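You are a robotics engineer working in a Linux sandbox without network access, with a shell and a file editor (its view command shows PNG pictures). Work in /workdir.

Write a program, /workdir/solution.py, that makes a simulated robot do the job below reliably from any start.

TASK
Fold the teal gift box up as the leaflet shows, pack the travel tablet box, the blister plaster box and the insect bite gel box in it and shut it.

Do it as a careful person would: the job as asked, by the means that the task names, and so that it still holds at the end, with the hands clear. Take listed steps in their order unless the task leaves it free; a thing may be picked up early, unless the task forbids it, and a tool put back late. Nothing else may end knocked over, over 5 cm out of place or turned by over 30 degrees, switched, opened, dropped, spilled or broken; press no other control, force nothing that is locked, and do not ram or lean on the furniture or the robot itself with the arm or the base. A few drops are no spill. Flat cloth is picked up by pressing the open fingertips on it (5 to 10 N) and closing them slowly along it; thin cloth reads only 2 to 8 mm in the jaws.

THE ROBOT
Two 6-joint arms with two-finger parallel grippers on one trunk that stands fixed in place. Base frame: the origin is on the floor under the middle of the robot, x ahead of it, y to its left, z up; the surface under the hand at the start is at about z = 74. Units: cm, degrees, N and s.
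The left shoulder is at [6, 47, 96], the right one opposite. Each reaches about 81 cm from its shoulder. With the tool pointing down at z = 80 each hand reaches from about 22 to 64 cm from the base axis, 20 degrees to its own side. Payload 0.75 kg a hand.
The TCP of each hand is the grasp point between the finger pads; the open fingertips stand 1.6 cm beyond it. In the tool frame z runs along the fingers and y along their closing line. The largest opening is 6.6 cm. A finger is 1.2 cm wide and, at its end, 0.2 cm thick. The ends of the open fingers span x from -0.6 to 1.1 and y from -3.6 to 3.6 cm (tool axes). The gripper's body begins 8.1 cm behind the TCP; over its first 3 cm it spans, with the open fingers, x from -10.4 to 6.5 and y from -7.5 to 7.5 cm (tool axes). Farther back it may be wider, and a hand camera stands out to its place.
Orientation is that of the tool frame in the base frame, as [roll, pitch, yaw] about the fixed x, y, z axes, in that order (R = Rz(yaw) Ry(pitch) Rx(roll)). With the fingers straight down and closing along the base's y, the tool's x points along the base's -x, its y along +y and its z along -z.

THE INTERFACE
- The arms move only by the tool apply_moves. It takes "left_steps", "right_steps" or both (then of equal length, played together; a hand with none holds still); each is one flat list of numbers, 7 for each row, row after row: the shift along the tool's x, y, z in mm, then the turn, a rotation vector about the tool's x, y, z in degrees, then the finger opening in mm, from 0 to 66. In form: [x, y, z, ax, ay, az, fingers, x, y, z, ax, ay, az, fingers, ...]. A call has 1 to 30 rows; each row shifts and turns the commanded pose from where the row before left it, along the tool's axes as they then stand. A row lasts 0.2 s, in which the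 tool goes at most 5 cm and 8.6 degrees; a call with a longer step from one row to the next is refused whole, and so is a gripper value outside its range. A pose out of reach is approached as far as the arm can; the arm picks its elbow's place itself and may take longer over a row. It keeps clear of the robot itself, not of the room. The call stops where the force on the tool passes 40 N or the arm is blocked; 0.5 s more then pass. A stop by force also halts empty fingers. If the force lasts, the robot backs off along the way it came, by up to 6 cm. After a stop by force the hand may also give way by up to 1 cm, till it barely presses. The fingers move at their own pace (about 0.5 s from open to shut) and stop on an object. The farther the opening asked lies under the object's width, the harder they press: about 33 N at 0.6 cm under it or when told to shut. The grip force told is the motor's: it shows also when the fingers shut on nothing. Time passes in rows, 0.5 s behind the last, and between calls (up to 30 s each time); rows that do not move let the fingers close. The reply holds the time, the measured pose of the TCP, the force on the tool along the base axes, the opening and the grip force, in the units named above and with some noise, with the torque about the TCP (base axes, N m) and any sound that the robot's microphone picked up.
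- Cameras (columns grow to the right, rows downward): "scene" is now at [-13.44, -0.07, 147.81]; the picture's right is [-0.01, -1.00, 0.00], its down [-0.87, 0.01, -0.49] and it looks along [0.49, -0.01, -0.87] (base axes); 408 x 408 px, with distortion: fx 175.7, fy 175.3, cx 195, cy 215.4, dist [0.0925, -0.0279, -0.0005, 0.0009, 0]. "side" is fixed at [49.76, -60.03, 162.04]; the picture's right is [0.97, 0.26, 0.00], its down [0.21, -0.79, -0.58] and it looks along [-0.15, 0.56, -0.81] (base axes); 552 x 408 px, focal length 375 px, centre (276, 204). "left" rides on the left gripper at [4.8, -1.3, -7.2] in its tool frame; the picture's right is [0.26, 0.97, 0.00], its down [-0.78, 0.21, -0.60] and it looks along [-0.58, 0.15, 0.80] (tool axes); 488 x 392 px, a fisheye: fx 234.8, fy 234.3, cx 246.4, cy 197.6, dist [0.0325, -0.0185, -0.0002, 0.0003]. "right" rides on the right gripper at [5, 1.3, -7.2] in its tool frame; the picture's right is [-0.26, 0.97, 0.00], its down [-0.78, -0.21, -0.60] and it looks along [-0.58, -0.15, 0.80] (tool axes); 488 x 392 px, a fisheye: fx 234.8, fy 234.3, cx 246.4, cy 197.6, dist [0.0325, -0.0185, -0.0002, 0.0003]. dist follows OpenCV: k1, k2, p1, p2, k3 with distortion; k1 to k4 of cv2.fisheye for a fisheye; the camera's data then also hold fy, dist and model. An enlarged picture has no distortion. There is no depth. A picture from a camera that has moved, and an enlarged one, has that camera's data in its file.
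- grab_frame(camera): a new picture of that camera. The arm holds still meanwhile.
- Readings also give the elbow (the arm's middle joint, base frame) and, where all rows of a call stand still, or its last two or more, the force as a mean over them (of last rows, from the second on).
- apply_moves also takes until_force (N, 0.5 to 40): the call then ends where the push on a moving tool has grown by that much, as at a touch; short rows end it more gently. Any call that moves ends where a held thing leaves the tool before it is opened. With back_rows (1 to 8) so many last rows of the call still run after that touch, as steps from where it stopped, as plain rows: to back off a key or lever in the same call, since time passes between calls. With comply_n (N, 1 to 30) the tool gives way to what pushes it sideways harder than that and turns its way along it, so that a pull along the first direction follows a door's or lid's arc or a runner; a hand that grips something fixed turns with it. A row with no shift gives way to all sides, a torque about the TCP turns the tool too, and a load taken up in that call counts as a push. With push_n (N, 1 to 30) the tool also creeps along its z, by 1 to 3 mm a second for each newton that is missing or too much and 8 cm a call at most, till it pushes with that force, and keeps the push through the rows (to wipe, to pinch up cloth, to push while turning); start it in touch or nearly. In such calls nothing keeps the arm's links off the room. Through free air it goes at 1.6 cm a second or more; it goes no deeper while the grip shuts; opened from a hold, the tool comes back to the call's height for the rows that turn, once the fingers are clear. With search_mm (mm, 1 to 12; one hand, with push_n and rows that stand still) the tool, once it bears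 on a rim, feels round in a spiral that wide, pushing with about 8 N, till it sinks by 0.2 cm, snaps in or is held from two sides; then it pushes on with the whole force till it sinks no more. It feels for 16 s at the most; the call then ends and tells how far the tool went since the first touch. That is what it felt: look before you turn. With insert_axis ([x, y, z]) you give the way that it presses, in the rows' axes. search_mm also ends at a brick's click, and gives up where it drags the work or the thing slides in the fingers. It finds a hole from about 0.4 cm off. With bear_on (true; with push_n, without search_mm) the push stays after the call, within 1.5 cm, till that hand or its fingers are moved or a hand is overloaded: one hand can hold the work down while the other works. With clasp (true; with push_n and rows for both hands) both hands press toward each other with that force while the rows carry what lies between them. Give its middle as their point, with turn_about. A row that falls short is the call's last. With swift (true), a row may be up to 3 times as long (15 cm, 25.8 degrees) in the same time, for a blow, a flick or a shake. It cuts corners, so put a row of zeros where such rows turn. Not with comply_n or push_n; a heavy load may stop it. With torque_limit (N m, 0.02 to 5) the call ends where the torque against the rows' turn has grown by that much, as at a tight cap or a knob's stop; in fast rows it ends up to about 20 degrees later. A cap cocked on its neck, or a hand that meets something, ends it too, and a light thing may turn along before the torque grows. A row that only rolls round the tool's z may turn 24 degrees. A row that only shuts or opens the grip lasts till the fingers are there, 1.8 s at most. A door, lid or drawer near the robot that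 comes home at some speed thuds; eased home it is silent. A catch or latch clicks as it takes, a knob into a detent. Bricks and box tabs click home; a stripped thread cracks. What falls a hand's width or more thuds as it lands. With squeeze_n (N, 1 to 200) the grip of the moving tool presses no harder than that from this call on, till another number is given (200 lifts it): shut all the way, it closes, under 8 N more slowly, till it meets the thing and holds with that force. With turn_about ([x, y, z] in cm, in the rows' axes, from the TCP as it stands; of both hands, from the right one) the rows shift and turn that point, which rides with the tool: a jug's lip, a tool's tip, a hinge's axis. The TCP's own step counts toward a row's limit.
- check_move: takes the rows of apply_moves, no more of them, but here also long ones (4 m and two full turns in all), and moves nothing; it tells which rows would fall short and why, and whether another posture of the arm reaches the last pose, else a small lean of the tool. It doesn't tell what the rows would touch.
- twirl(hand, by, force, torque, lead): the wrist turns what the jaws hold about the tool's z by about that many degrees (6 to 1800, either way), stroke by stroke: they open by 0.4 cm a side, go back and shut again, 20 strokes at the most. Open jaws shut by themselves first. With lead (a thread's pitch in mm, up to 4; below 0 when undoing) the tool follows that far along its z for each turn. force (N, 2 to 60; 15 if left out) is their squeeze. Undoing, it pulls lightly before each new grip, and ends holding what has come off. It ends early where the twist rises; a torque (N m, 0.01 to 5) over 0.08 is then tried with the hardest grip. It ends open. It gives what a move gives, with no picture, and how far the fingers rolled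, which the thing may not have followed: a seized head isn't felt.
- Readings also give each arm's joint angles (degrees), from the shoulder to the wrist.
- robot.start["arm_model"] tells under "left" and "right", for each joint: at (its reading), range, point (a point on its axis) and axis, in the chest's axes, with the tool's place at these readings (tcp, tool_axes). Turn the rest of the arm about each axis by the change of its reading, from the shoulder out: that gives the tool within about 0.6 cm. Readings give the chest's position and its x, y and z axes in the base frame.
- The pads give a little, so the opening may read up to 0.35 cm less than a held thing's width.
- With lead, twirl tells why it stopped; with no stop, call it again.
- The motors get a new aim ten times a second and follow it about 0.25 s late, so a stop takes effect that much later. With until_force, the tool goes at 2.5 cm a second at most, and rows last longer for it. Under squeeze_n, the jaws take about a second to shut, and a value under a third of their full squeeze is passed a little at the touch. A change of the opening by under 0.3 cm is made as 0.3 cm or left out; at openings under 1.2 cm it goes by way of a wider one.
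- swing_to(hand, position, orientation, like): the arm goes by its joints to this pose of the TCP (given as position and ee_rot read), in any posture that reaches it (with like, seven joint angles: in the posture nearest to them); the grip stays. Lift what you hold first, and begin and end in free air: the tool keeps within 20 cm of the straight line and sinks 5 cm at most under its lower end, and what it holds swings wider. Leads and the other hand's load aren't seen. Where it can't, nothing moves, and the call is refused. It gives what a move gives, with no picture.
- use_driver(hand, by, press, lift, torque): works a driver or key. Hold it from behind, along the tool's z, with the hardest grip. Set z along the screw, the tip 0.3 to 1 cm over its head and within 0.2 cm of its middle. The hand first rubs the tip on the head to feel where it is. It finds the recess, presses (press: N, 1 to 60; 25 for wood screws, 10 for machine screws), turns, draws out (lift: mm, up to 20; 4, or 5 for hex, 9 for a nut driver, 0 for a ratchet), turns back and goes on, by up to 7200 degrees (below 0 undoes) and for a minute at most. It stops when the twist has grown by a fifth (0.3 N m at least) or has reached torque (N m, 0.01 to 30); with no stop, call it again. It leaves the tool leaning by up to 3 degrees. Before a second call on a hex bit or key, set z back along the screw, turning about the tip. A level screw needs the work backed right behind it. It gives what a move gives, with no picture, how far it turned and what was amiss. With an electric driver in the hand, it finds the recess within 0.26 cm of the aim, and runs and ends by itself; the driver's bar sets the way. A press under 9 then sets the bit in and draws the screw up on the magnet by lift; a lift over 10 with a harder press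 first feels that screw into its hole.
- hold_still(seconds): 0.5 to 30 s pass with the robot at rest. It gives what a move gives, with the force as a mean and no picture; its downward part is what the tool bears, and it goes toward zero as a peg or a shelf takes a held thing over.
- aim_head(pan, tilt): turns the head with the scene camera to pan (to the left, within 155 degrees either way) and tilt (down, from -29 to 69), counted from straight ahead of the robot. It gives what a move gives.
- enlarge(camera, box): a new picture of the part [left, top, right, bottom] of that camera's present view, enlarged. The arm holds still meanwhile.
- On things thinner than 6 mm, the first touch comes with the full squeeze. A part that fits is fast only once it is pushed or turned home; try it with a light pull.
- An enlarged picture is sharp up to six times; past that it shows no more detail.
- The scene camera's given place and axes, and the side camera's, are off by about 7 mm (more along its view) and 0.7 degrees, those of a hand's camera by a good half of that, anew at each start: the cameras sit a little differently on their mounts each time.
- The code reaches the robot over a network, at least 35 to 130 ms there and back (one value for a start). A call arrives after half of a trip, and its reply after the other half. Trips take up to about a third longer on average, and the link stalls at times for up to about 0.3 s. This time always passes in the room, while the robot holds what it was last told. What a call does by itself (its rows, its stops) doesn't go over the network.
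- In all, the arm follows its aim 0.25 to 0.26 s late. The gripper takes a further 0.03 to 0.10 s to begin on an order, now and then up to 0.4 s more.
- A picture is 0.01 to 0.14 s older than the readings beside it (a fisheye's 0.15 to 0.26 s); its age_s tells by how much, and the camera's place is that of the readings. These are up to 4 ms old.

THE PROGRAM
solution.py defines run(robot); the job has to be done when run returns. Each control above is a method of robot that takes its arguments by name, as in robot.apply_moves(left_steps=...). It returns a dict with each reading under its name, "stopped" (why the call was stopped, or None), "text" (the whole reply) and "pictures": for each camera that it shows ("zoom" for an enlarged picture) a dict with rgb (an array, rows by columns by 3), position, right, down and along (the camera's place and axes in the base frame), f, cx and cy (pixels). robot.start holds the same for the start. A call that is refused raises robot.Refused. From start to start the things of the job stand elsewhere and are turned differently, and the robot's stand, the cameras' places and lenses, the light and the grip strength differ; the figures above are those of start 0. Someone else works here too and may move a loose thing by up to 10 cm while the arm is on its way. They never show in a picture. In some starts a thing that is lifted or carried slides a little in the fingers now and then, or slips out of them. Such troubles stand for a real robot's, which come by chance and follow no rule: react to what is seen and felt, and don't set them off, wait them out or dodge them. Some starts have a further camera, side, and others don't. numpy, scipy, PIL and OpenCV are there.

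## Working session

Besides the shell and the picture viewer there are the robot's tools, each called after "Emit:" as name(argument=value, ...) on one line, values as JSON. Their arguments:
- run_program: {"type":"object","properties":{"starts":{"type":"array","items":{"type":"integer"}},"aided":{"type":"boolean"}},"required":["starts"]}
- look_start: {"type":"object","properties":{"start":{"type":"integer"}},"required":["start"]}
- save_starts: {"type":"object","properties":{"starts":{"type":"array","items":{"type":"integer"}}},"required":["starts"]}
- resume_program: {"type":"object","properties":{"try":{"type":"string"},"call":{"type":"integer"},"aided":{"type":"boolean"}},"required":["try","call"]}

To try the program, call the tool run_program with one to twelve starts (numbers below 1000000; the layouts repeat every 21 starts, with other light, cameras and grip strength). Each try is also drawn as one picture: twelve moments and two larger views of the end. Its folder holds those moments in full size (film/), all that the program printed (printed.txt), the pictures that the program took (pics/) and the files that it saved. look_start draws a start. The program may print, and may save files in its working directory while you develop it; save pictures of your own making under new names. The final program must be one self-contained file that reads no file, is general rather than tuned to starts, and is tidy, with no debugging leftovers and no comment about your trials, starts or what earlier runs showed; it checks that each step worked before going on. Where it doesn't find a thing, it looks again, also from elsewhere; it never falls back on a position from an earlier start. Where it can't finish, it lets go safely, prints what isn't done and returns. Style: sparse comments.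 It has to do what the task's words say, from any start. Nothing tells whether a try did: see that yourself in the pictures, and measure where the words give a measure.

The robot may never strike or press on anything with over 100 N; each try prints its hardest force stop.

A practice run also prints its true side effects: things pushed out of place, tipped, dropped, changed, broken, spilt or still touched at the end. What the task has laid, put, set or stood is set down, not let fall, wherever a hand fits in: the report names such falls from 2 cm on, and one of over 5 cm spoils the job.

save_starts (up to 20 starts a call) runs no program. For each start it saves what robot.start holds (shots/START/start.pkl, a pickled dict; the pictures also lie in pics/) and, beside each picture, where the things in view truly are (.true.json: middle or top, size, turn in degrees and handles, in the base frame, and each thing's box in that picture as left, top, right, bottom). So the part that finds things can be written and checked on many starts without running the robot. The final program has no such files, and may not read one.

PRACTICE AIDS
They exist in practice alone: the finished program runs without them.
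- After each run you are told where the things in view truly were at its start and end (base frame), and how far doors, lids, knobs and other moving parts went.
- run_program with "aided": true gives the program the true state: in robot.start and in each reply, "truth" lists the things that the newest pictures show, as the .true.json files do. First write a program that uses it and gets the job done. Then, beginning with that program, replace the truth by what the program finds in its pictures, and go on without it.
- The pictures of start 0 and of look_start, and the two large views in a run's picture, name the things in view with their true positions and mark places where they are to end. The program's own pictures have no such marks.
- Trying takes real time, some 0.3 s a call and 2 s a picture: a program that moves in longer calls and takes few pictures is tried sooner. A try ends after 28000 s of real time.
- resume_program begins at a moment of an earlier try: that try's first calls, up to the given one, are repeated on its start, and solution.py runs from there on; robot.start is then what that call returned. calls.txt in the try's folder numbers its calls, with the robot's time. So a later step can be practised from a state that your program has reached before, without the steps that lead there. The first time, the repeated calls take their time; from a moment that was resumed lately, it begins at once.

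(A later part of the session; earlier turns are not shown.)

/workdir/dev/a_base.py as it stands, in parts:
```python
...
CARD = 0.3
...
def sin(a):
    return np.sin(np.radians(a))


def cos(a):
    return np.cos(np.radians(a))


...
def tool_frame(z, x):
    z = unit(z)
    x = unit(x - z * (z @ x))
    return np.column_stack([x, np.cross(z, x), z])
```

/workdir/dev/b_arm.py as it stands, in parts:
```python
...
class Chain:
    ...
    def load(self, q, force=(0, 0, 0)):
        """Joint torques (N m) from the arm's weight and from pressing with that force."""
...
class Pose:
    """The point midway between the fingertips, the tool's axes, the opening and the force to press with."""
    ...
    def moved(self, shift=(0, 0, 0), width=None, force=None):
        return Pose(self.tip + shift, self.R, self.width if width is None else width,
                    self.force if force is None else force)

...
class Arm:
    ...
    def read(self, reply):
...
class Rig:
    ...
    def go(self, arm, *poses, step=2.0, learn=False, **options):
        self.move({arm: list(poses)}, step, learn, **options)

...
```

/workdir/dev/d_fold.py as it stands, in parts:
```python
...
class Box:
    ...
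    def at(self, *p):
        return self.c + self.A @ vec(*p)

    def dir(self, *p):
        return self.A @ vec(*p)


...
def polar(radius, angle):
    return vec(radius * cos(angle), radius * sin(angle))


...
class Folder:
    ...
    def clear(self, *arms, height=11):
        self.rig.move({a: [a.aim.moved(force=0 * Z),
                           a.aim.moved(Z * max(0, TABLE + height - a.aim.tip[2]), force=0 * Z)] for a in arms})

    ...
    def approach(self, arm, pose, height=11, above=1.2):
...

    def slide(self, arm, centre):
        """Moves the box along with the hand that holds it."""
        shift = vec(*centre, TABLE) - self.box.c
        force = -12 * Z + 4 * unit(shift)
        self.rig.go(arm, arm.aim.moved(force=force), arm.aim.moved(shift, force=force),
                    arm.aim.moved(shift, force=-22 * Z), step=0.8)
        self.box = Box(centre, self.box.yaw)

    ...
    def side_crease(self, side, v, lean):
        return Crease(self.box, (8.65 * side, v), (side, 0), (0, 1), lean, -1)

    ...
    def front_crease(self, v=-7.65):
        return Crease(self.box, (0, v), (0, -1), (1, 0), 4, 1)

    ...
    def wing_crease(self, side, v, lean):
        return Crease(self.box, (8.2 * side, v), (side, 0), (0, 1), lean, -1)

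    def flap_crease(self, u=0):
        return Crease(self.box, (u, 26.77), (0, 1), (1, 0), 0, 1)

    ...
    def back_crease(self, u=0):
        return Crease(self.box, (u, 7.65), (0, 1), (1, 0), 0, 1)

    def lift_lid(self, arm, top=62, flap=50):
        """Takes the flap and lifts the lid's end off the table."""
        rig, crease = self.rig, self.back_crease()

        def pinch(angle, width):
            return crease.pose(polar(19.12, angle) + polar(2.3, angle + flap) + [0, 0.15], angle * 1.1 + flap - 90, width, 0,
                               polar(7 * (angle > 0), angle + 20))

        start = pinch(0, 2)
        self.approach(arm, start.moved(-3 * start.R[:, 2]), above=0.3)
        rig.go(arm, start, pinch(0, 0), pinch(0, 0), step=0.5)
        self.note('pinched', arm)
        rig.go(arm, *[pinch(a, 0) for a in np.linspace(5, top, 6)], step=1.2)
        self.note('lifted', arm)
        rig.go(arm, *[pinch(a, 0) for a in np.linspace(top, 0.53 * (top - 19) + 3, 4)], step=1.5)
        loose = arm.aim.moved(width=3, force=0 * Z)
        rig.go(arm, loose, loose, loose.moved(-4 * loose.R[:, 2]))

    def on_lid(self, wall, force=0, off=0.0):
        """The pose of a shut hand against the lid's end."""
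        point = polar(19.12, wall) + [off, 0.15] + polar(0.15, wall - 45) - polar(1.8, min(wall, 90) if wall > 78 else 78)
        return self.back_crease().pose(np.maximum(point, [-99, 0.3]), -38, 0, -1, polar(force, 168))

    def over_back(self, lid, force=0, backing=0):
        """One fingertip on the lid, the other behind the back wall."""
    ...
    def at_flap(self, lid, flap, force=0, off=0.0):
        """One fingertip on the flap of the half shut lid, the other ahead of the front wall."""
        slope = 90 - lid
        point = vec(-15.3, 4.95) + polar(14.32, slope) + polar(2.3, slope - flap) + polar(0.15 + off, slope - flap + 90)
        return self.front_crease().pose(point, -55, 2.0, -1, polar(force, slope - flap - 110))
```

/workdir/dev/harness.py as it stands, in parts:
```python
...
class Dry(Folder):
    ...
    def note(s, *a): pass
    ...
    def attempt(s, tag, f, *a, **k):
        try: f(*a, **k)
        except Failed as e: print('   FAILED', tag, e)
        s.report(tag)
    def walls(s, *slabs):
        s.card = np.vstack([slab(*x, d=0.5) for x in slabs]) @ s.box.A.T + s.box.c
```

View /workdir/runs/047_start7/sheet0.png

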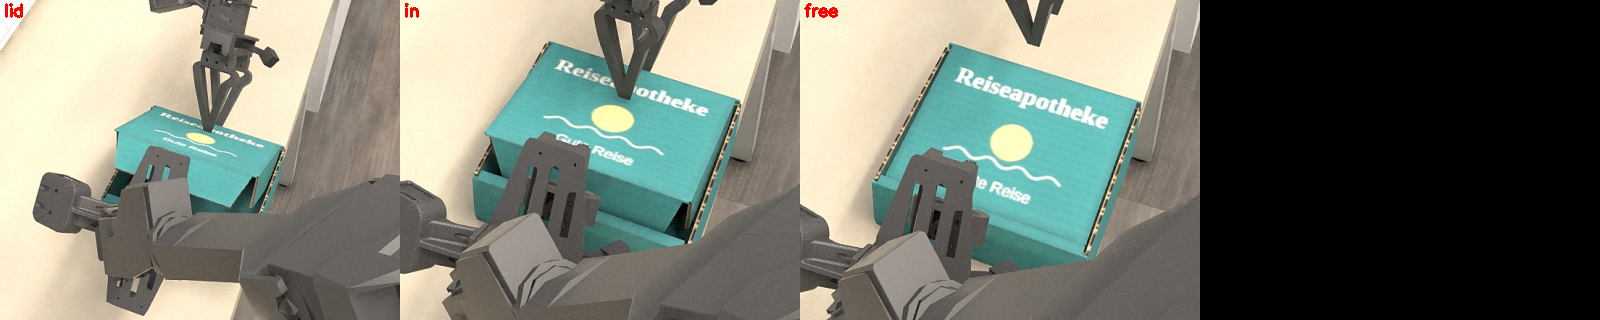

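View /workdir/v/tops.png

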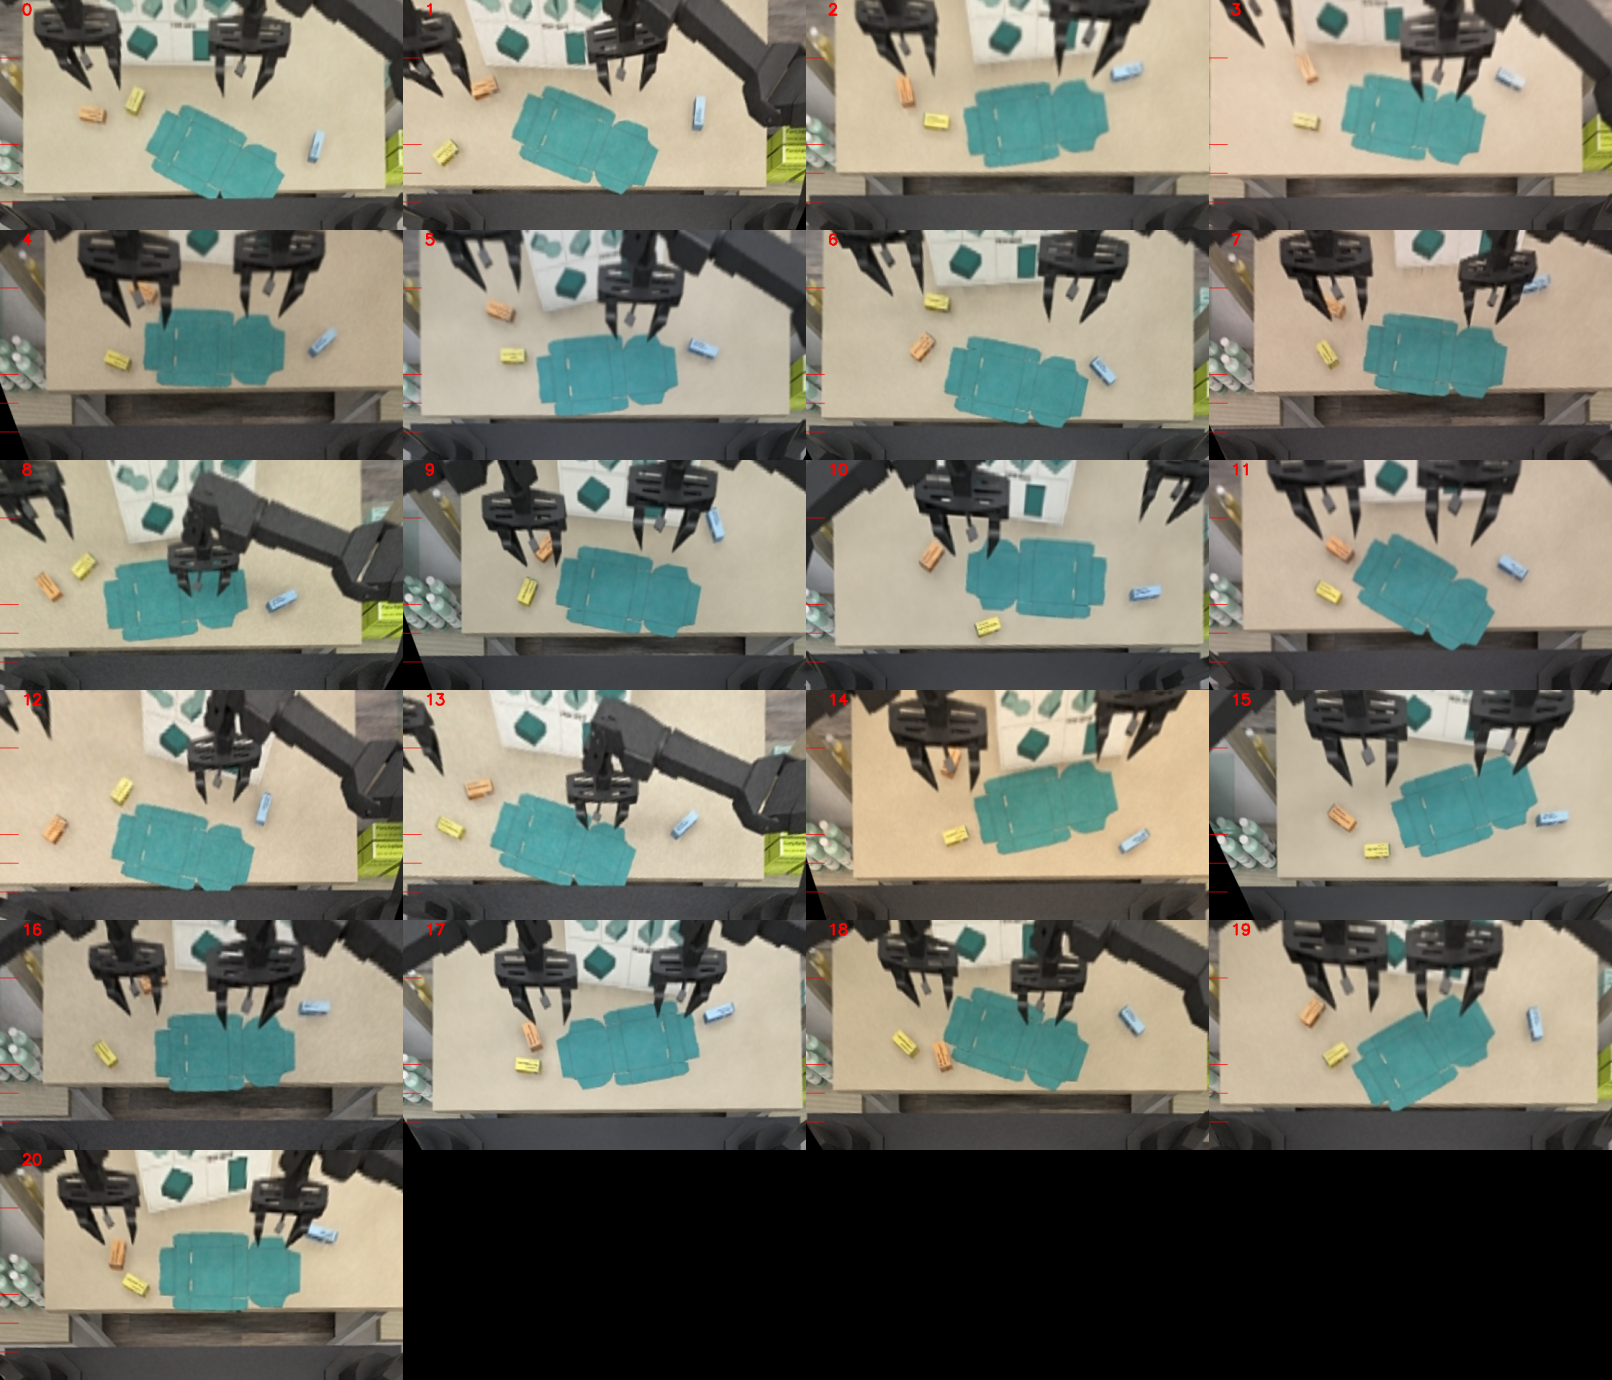

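```bash
cd /workdir && ls shots/0 shots/0/pics && python3 - <<'EOF'
import json,glob
for s in range(21):
    T={}
    for f in glob.glob(f'shots/{s}/pics/*.true.json'):
        d=json.load(open(f)); d=d if isinstance(d,list) else d.get('things',d)
        for t in d: T[t['name']]=t
    o=f'{s:2d}'
    for n in ('teal gift box','travel tablet box','blister plaster box','insect bite gel box'):
        t=T.get(n); o+=f" | {t['centre'][0]:5.1f} {t['centre'][1]:5.1f} {t['yaw']:4.0f}" if t else ' | -'
    print(o, [n for n in T if 'gift' not in n and 'box' not in n], len(glob.glob(f'shots/{s}/pics/*side.png')))
print({k:v for k,v in T['travel tablet box'].items()}); print(T['insect bite gel box']); print(T['teal gift box inside'])
EOF
```

```text
shots/0:
pics
start.pkl

shots/0/pics:
000_left.json
000_left.png
000_left.true.json
000_right.json
000_right.png
000_right.true.json
000_scene.json
000_scene.png
000_scene.true.json
000_side.json
000_side.png
000_side.true.json
 0 |  38.7   1.0  152 |  56.6  23.7  -24 |  52.3  39.0   78 |  39.5 -39.9  -15 [] 1
 1 |  42.4  13.4  159 |  35.6  54.2  132 |  57.5  41.5  110 |  49.1 -31.0   -4 [] 1
 2 |  46.1  -2.9 -172 |  46.4  24.7  -97 |  56.5  35.1   12 |  62.9 -39.7  103 [] 1
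 3 |  49.6   5.2  169 |  47.6  35.7   79 |  66.0  35.6 -155 |  61.5 -34.4 -118 [] 1
 4 |  48.9   2.4  177 |  44.0  29.1   67 |  67.9  20.1   62 |  49.2 -40.9  -48 [] 1
 5 |  38.8   5.7 -174 |  44.7  31.7   88 |  60.3  36.1   69 |  46.9 -33.7 -110 [] 1
 6 |  38.4   3.2  169 |  64.1  24.3   79 |  49.1  29.3  139 |  41.0 -32.7 -138 [] 1
 7 |  47.1  -2.2  172 |  47.0  28.6   33 |  63.7  27.2   64 |  69.9 -42.5  100 [] 1
 8 |  41.1  15.3 -174 |  52.0  39.9  135 |  45.3  52.2 -141 |  39.3 -27.1  -64 [] 1
 9 |  44.6  -1.8  170 |  43.4  26.3  157 |  58.4  19.7  138 |  65.8 -37.4 -162 [] 1
10 |  48.0 -17.0   -4 |  30.6   6.5  -72 |  54.8  25.5  -36 |  42.1 -48.4  -82 [] 1
11 |  44.7   2.2  150 |  41.5  29.5 -120 |  56.2  25.4   54 |  48.9 -33.2   56 [] 1
12 |  37.6  12.8  167 |  56.5  27.7  -34 |  43.4  50.9  146 |  50.2 -21.6  165 [] 1
13 |  37.7  20.9  162 |  40.9  53.3 -116 |  54.4  43.7  -75 |  42.6 -26.7  -46 [] 1
14 |  47.8  -6.8 -168 |  38.5  18.0  108 |  63.7  19.7  -22 |  36.0 -43.1  122 [] 1
15 |  47.9 -13.2 -163 |  33.3  10.5   92 |  44.5  22.5 -127 |  44.5 -48.8  -83 [] 1
16 |  45.5  -2.2 -179 |  44.4  32.6 -141 |  69.4  16.2  -66 |  60.0 -39.3  -90 [] 1
17 |  48.2 -14.9   10 |  39.7  25.9   83 |  50.1  24.6   20 |  57.8 -40.2  109 [] 1
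18 |  48.9   2.5  162 |  44.8  34.2   46 |  40.8  21.6   18 |  52.7 -42.9 -141 [] 1
19 |  39.5   0.3 -151 |  40.7  24.6  -54 |  55.4  32.5  143 |  51.2 -42.7 -169 [] 1
20 |  47.6  -3.1  179 |  42.4  22.7   59 |  53.1  29.0   -9 |  59.3 -40.8   72 [] 1
{'name': 'travel tablet box', 'centre': [42.4, 22.7, 74.9], 'size': [8.5, 4.0, 1.8], 'yaw': 59.0, 'tilt': 0, 'foot_top_z': [74.0, 75.8], 'box': [212, 93, 278, 157]}
{'name': 'insect bite gel box', 'centre': [59.3, -40.8, 75.0], 'size': [10.0, 3.0, 2.0], 'yaw': 72.0, 'tilt': 0, 'foot_top_z': [74.0, 76.0]}
{'name': 'teal gift box inside', 'top': [47.6, -3.3, 74.3], 'size': [14.6, 11.6], 'yaw': 179.0}
```

```bash
cd /workdir && cat dev/h3.py | head -20 && python3 - <<'EOF'
s=open('dev/d_fold.py').read()
i=s.index('    def lift_lid'); j=s.index('    def on_lid')
s=s[:i]+'''    def raise_back(self, arm):
        """Gets a fingertip under the flap's edge and swings the back wall up by it."""
        rig, crease = self.rig, self.back_crease()

        def under(wall, depth, force):
            point = polar(22.9, wall + 1.5) - polar(depth, max(wall, 78)) + [0, 0.25]
            return crease.pose(point, -38, 0, -1, polar(force, 155))

        start = crease.pose((23.8, 0.3), -38, 0, -1)
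        self.approach(arm, start, above=0.6)
        rig.go(arm, start, under(0, 0.55, 0), under(0, 0.55, 3), step=0.3)
        rig.go(arm, under(4, 0.8, 3), under(10, 1.2, 3), under(20, 2.2, 3), step=0.6)
        self.note('scoop', arm)
        rig.go(arm, *[under(a, 2.6, 3) for a in np.linspace(30, 100, 7)], step=1.2)
        self.note('raised', arm)
        rig.go(arm, *[under(a, 2.6, 0) for a in np.linspace(85, 32, 5)], step=1.6)
        rig.go(arm, arm.aim.moved(3 * crease.out), arm.aim.moved(3 * crease.out + 9 * Z))

    def lay_back(self, arm):
        """Presses the open lid down on the table."""
        crease = self.back_crease()

        def on(wall, force):
            return crease.pose(polar(16, wall) + [0, CARD], -4, 0, 0, (0, -force))

        self.rig.go(arm, on(52, 0).moved(Z * (arm.aim.tip[2] - on(52, 0).tip[2])), on(52, 0))
        self.rig.go(arm, *[on(a, 3) for a in (40, 28, 16, 6)], on(0, 16), step=1.0)

'''+s[j:]
s=s.replace("""    def slide(self""","""    def holding(self, arm, v, lean):
        side = 1 if arm is self.back else -1
        R = tool_frame(self.box.dir(0, -side * sin(lean), -cos(lean)), self.box.dir(1, 0, 0))
        return Pose(self.box.at(0, v, CARD + 0.1), R, 0)

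    def hold_lid(self, arm):
        \"\"\"Walks the holding hand from the base over to the lid.\"\"\"
        pose = self.holding(arm, 13.5, 44)
        self.rig.go(arm, arm.aim.moved(force=0 * Z), self.holding(arm, 5, 28).moved(1.5 * Z), pose.moved(2 * Z), step=1.0)
        self.note('over', arm)
        self.rig.go(arm, pose, pose.moved(force=-27 * Z), step=0.6)

    def slide(self""")
open('dev/d_fold.py','w').write(s)
EOF
cat > dev/h7.py <<'EOF'
exec(open('/workdir/dev/harness.py').read())
SIDES=(((-8.8, -8.5), (-7.3, 7.3), (0, 4.9)), ((8.8, 8.5), (-7.3, 7.3), (0, 4.9)))
EARS=(((3.0, 8.7), (7.5, 7.2), (0, 4.7)), ((-3.0, -8.7), (7.5, 7.2), (0, 4.7)))
FRONT=(((-8.7, 8.7), (-7.8, -6.8), (0, 5.2)),)
for cx in (42, 45):
    print('cx', cx)
    j = Dry((cx, -7), 180); F, B = j.front, j.back
    j.attempt('hold', j.hold, F, -1.8)
    for side, lean in ((-1, 27), (1, 16)):
        j.attempt('prise', j.prise, B, j.side_crease(side, 3.8, lean), 4.8, 38, 13, 28, 8)
        j.attempt('push', j.push, B, j.side_crease(side, 3.3, lean), 4.8, 175, 20)
    for side in (-1, 1): j.attempt('bear', j.fold_ear, B, side, 1, 87, 182)
    j.attempt('park', j.park, B); j.attempt('slide', j.slide, F, (cx, 3)); j.attempt('park', j.park, F)
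    j.walls(*SIDES, *EARS); j.attempt('hold', j.hold, B, 4)
    for side in (-1, 1): j.attempt('fear', j.fold_ear, F, side, -1, 87, 182)
    for side in (-1, 1): j.attempt('nudge', j.nudge, F, side, -3)
    j.attempt('prise', j.prise, F, j.front_crease(-13.15), 4.5, 38, 13, 28, 8)
    j.attempt('roll', j.roll_front, F); j.attempt('park', j.park, B); j.walls(*SIDES, *EARS, *FRONT)
    j.attempt('hold', j.hold, F, 1, 28)
    j.attempt('prise', j.prise, B, j.flap_crease(), 3.9, 30, 13, 28, 8)
    j.attempt('raise', j.raise_back, B); j.attempt('lay', j.lay_back, B); j.attempt('lid', j.hold_lid, F)
    for side, lean in ((-1, 22), (1, 10)):
        j.attempt('prise', j.prise, B, j.wing_crease(side, 21.5, lean), 4.1, 38, 13, 28, 8)
        j.attempt('push', j.push, B, j.wing_crease(side, 22, lean + 5), 4.1, 185, 16, 4)
    j.clear(B); j.attempt('flap', j.push, B, j.flap_crease(), 3.9, 98, 18, 3)
    j.attempt('anchor', j.anchor, F)
    j.attempt('lid', j.rig.go, B, *[j.on_lid(a) for a in (35,50,65,80,90)], *[j.over_back(a) for a in (0,20,40,50,60)])
    j.attempt('flap', j.rig.go, F, j.at_flap(60,50,0,1), j.at_flap(62,80), j.at_flap(74,100), j.at_flap(79,100))
    j.attempt('lid', j.rig.go, B, *[j.over_back(a) for a in (70,80,90)])
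EOF
python3 dev/h7.py
```

```text
exec(open('/workdir/dev/harness.py').read())
import itertools
def swept(j, arm, f, *a, **k):
    j.rig.log=[]
    try: f(*a, **k)
    except Failed as e: print('FAILED', e)
    P=np.vstack([np.vstack(cloud(arm, at[arm], q[arm])) for at,q,m in j.rig.log if arm in m and at[arm].tip[2] < TABLE+9])
    return np.unique(np.round(P*3)/3,axis=0)
def scan(j, arm, P, spots, side):
    T=cKDTree(P); W=cKDTree(j.card); res=[]
    for (u,v),lean,az,roll in itertools.product(spots,(25,30,34,38,42,46),(0,10),(0,90,180,270)):
        h=j.box.dir(sin(az), side*cos(az),0); z=-h*sin(lean)-Z*cos(lean)
        R=tool_frame(z,h)@rot(Z*roll)
        pose=Pose(j.box.at(u,v,0.5),R,0)
        if not arm.reaches(pose,3): continue
        q=arm.solve(pose); f,b=cloud(arm,pose,q)
        low=b[:,2].min()-TABLE
        res.append((min(T.query(np.vstack([f,b]))[0].min(),9),low,W.query(b)[0].min(),W.query(f)[0].min(),(u,v),lean,az,roll,q[4]))
    res=[r for r in res if r[1]>1.5 and r[2]>0.6 and r[3]>0.1 and r[8]>14]
    for r in sorted(res,reverse=True)[:5]: print('   gap %.1f low %.1f body-card %.1f f-card %.1f'%r[:4], r[4:8], 'q5 %.0f'%r[8])
cx 42
hold           10s | l q2<56 q4[0,55] q5[35,68] q6[4,25] | hands 99.0 low 2.6 body-card 86.7 finger-card 85.3
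prise          19s | r q2<56 q4[0,46] q5[12,68] q6[25,109] | hands 5.6 low 4.3 body-card 91.2 finger-card 88.2
push           13s | r q2<60 q4[30,37] q5[31,65] q6[94,108] | hands 4.4 low 4.4 body-card 92.5 finger-card 86.2
prise          18s | r q2<46 q4[11,33] q5[23,66] q6[108,133] | hands 3.8 low 6.2 body-card 87.1 finger-card 79.8
push           13s | r q2<37 q4[8,29] q5[19,48] q6[116,136] | hands 2.5 low 7.1 body-card 86.4 finger-card 79.8
bear           16s | r q2<46 q4[7,30] q5[32,59] q6[95,133] | hands 4.4 low 7.1 body-card 93.7 finger-card 87.2
bear           15s | r q2<35 q4[24,44] q5[25,52] q6[88,109] | hands 3.7 low 7.1 body-card 90.3 finger-card 82.9
park            7s | r q2<28 q4[0,31] q5[36,68] q6[25,109] | hands 8.0 low 10.1 body-card 94.5 finger-card 88.2
slide           4s | l q2<56 q4[55,69] q5[34,35] q6[-20,4] | hands 99.0 low 2.6 body-card 86.7 finger-card 85.1
park            6s | l q2<46 q4[0,69] q5[35,68] q6[-20,25] | hands 99.0 low 2.6 body-card 88.1 finger-card 85.2
hold           10s | r q2<49 q4[0,65] q5[34,68] q6[-11,25] | hands 99.0 low 2.6 body-card 2.6 finger-card 0.5
fear           17s | l q2<49 q4[0,28] q5[42,68] q6[25,115] | hands 6.4 low 7.1 body-card 6.0 finger-card 0.1
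fear           15s | l q2<39 q4[23,39] q5[26,53] q6[97,117] | hands 5.8 low 7.1 body-card 6.0 finger-card 0.1
nudge           9s | l q2<48 q4[20,28] q5[37,50] q6[109,115] | hands 6.1 low 7.7 body-card 6.6 finger-card 0.1
nudge           9s | l q2<46 q4[20,38] q5[39,48] q6[110,119] | hands 5.9 low 7.7 body-card 6.6 finger-card 0.1
prise          19s | l q2<50 q4[-20,37] q5[40,76] q6[38,118] | hands 6.0 low 7.1 body-card 2.9 finger-card 0.8
roll           36s | l q2<48 q4[-20,74] q5[31,86] q6[-44,55] | hands 3.2 low 3.0 body-card 3.8 finger-card 6.1
park            7s | r q2<49 q4[0,65] q5[34,68] q6[-11,25] | hands 2.4 low 2.6 body-card 2.6 finger-card 0.5
hold            9s | l q2<49 q4[-8,33] q5[38,76] q6[20,52] | hands 99.0 low 5.4 body-card 1.3 finger-card 1.0
prise          16s | r q2<40 q4[-15,5] q5[41,68] q6[25,47] | hands 99.0 low 7.8 body-card 10.5 finger-card 10.9
raise          27s | r q2<38 q4[-15,63] q5[43,74] q6[-44,47] | hands 5.3 low 3.3 body-card 11.3 finger-card 11.7
lay             8s | r q2<36 q4[3,28] q5[44,77] q6[10,40] | hands 99.0 low 8.3 body-card 11.0 finger-card 13.1
lid             7s | l q2<64 q4[28,49] q5[37,43] q6[15,29] | hands 4.8 low 2.2 body-card 0.8 finger-card 0.2
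prise          20s | r q2<49 q4[4,43] q5[13,65] q6[31,104] | hands 4.8 low 5.6 body-card 11.0 finger-card 13.6
push           13s | r q2<52 q4[32,41] q5[31,62] q6[84,96] | hands 8.0 low 4.2 body-card 14.0 finger-card 13.7
prise          18s | r q2<40 q4[7,33] q5[24,65] q6[96,129] | hands 5.4 low 6.9 body-card 10.3 finger-card 13.4
push           13s | r q2<30 q4[14,24] q5[13,46] q6[105,118] | hands 6.1 low 7.2 body-card 11.6 finger-card 13.7
flap           16s | r q2<32 q4[9,16] q5[27,44] q6[16,121] | hands 6.7 low 8.1 body-card 14.2 finger-card 14.2
anchor         10s | l q2<64 q4[41,76] q5[35,44] q6[-30,27] | hands 7.4 low 2.2 body-card 0.8 finger-card 0.0
lid             6s | r q2<41 q4[25,55] q5[37,49] q6[-19,17] | hands 11.1 low 8.6 body-card 7.9 finger-card 2.3
flap            3s | l q2<38 q4[79,95] q5[38,44] q6[-50,-33] | hands 10.1 low 3.9 body-card 6.8 finger-card 0.0
lid             2s | r q2<49 q4[9,46] q5[38,59] q6[8,43] | hands 9.1 low 9.1 body-card 7.6 finger-card 2.2
cx 45
hold           10s | l q2<60 q4[0,50] q5[39,68] q6[9,25] | hands 99.0 low 2.6 body-card 88.1 finger-card 86.8
prise          19s | r q2<63 q4[0,38] q5[16,72] q6[25,111] | hands 5.6 low 4.3 body-card 92.6 finger-card 89.8
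push           13s | r q2<68 q4[28,35] q5[36,74] q6[96,111] | hands 4.4 low 4.4 body-card 93.7 finger-card 87.7
prise          18s | r q2<52 q4[12,31] q5[26,71] q6[109,129] | hands 3.8 low 6.2 body-card 88.0 finger-card 80.9
push           13s | r q2<40 q4[10,28] q5[21,51] q6[116,131] | hands 2.5 low 7.1 body-card 87.3 finger-card 80.9
bear           16s | r q2<51 q4[8,28] q5[34,64] q6[97,130] | hands 4.4 low 7.1 body-card 94.5 finger-card 88.3
bear           15s | r q2<39 q4[23,40] q5[28,55] q6[90,108] | hands 3.7 low 7.1 body-card 91.1 finger-card 84.1
park            7s | r q2<31 q4[0,29] q5[39,68] q6[25,108] | hands 8.0 low 10.1 body-card 95.5 finger-card 89.5
slide           4s | l q2<60 q4[50,63] q5[37,39] q6[-14,9] | hands 99.0 low 2.6 body-card 88.1 finger-card 86.6
park            6s | l q2<49 q4[0,63] q5[38,68] q6[-14,25] | hands 99.0 low 2.6 body-card 89.5 finger-card 86.7
hold           10s | r q2<53 q4[0,59] q5[37,68] q6[-6,25] | hands 99.0 low 2.6 body-card 2.6 finger-card 0.5
fear           17s | l q2<55 q4[0,26] q5[46,68] q6[25,115] | hands 6.4 low 7.1 body-card 6.0 finger-card 0.1
fear           15s | l q2<43 q4[22,36] q5[29,57] q6[98,116] | hands 5.8 low 7.1 body-card 6.0 finger-card 0.1
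nudge           9s | l q2<53 q4[20,27] q5[41,55] q6[109,115] | hands 6.1 low 7.7 body-card 6.6 finger-card 0.1
nudge           9s | l q2<51 q4[20,36] q5[42,53] q6[110,118] | hands 5.9 low 7.7 body-card 6.6 finger-card 0.1
prise          19s | l q2<54 q4[-20,35] q5[44,79] q6[36,117] | hands 6.0 low 7.1 body-card 2.9 finger-card 0.8
roll           36s | l q2<53 q4[-20,68] q5[34,88] q6[-38,51] | hands 3.2 low 3.0 body-card 3.8 finger-card 6.1
park            7s | r q2<53 q4[0,59] q5[37,68] q6[-6,25] | hands 2.4 low 2.6 body-card 2.6 finger-card 0.5
hold            9s | l q2<53 q4[-8,31] q5[43,80] q6[21,49] | hands 99.0 low 5.4 body-card 1.3 finger-card 1.0
prise          16s | r q2<44 q4[-15,4] q5[45,68] q6[24,44] | hands 99.0 low 7.8 body-card 10.5 finger-card 10.9
raise          27s | r q2<42 q4[-15,59] q5[45,77] q6[-39,44] | hands 5.3 low 3.3 body-card 11.3 finger-card 11.7
lay             8s | r q2<40 q4[3,28] q5[48,80] q6[9,38] | hands 99.0 low 8.3 body-card 11.0 finger-card 13.1
lid             7s | l q2<69 q4[27,45] q5[42,48] q6[20,29] | hands 4.8 low 2.2 body-card 0.8 finger-card 0.2
prise          20s | r q2<54 q4[4,36] q5[17,70] q6[29,105] | hands 4.8 low 5.6 body-card 11.0 finger-card 13.6
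push           13s | r q2<58 q4[30,38] q5[35,68] q6[86,98] | hands 8.0 low 4.2 body-card 14.0 finger-card 13.7
prise          18s | r q2<45 q4[7,31] q5[27,69] q6[98,126] | hands 5.4 low 6.9 body-card 10.3 finger-card 13.4
push           13s | r q2<33 q4[14,23] q5[16,49] q6[104,115] | hands 6.1 low 7.2 body-card 11.6 finger-card 13.7
flap           16s | r q2<36 q4[9,16] q5[30,48] q6[15,118] | hands 6.7 low 8.1 body-card 14.2 finger-card 14.2
anchor         10s | l q2<69 q4[38,70] q5[37,50] q6[-25,29] | hands 7.4 low 2.2 body-card 0.8 finger-card 0.0
lid             6s | r q2<44 q4[23,51] q5[41,53] q6[-16,17] | hands 11.1 low 8.6 body-card 7.9 finger-card 2.3
flap            3s | l q2<41 q4[74,89] q5[40,46] q6[-45,-28] | hands 10.1 low 3.9 body-card 6.8 finger-card 0.0
lid             2s | r q2<54 q4[9,43] q5[42,64] q6[10,42] | hands 9.1 low 9.1 body-card 7.6 finger-card 2.2
```

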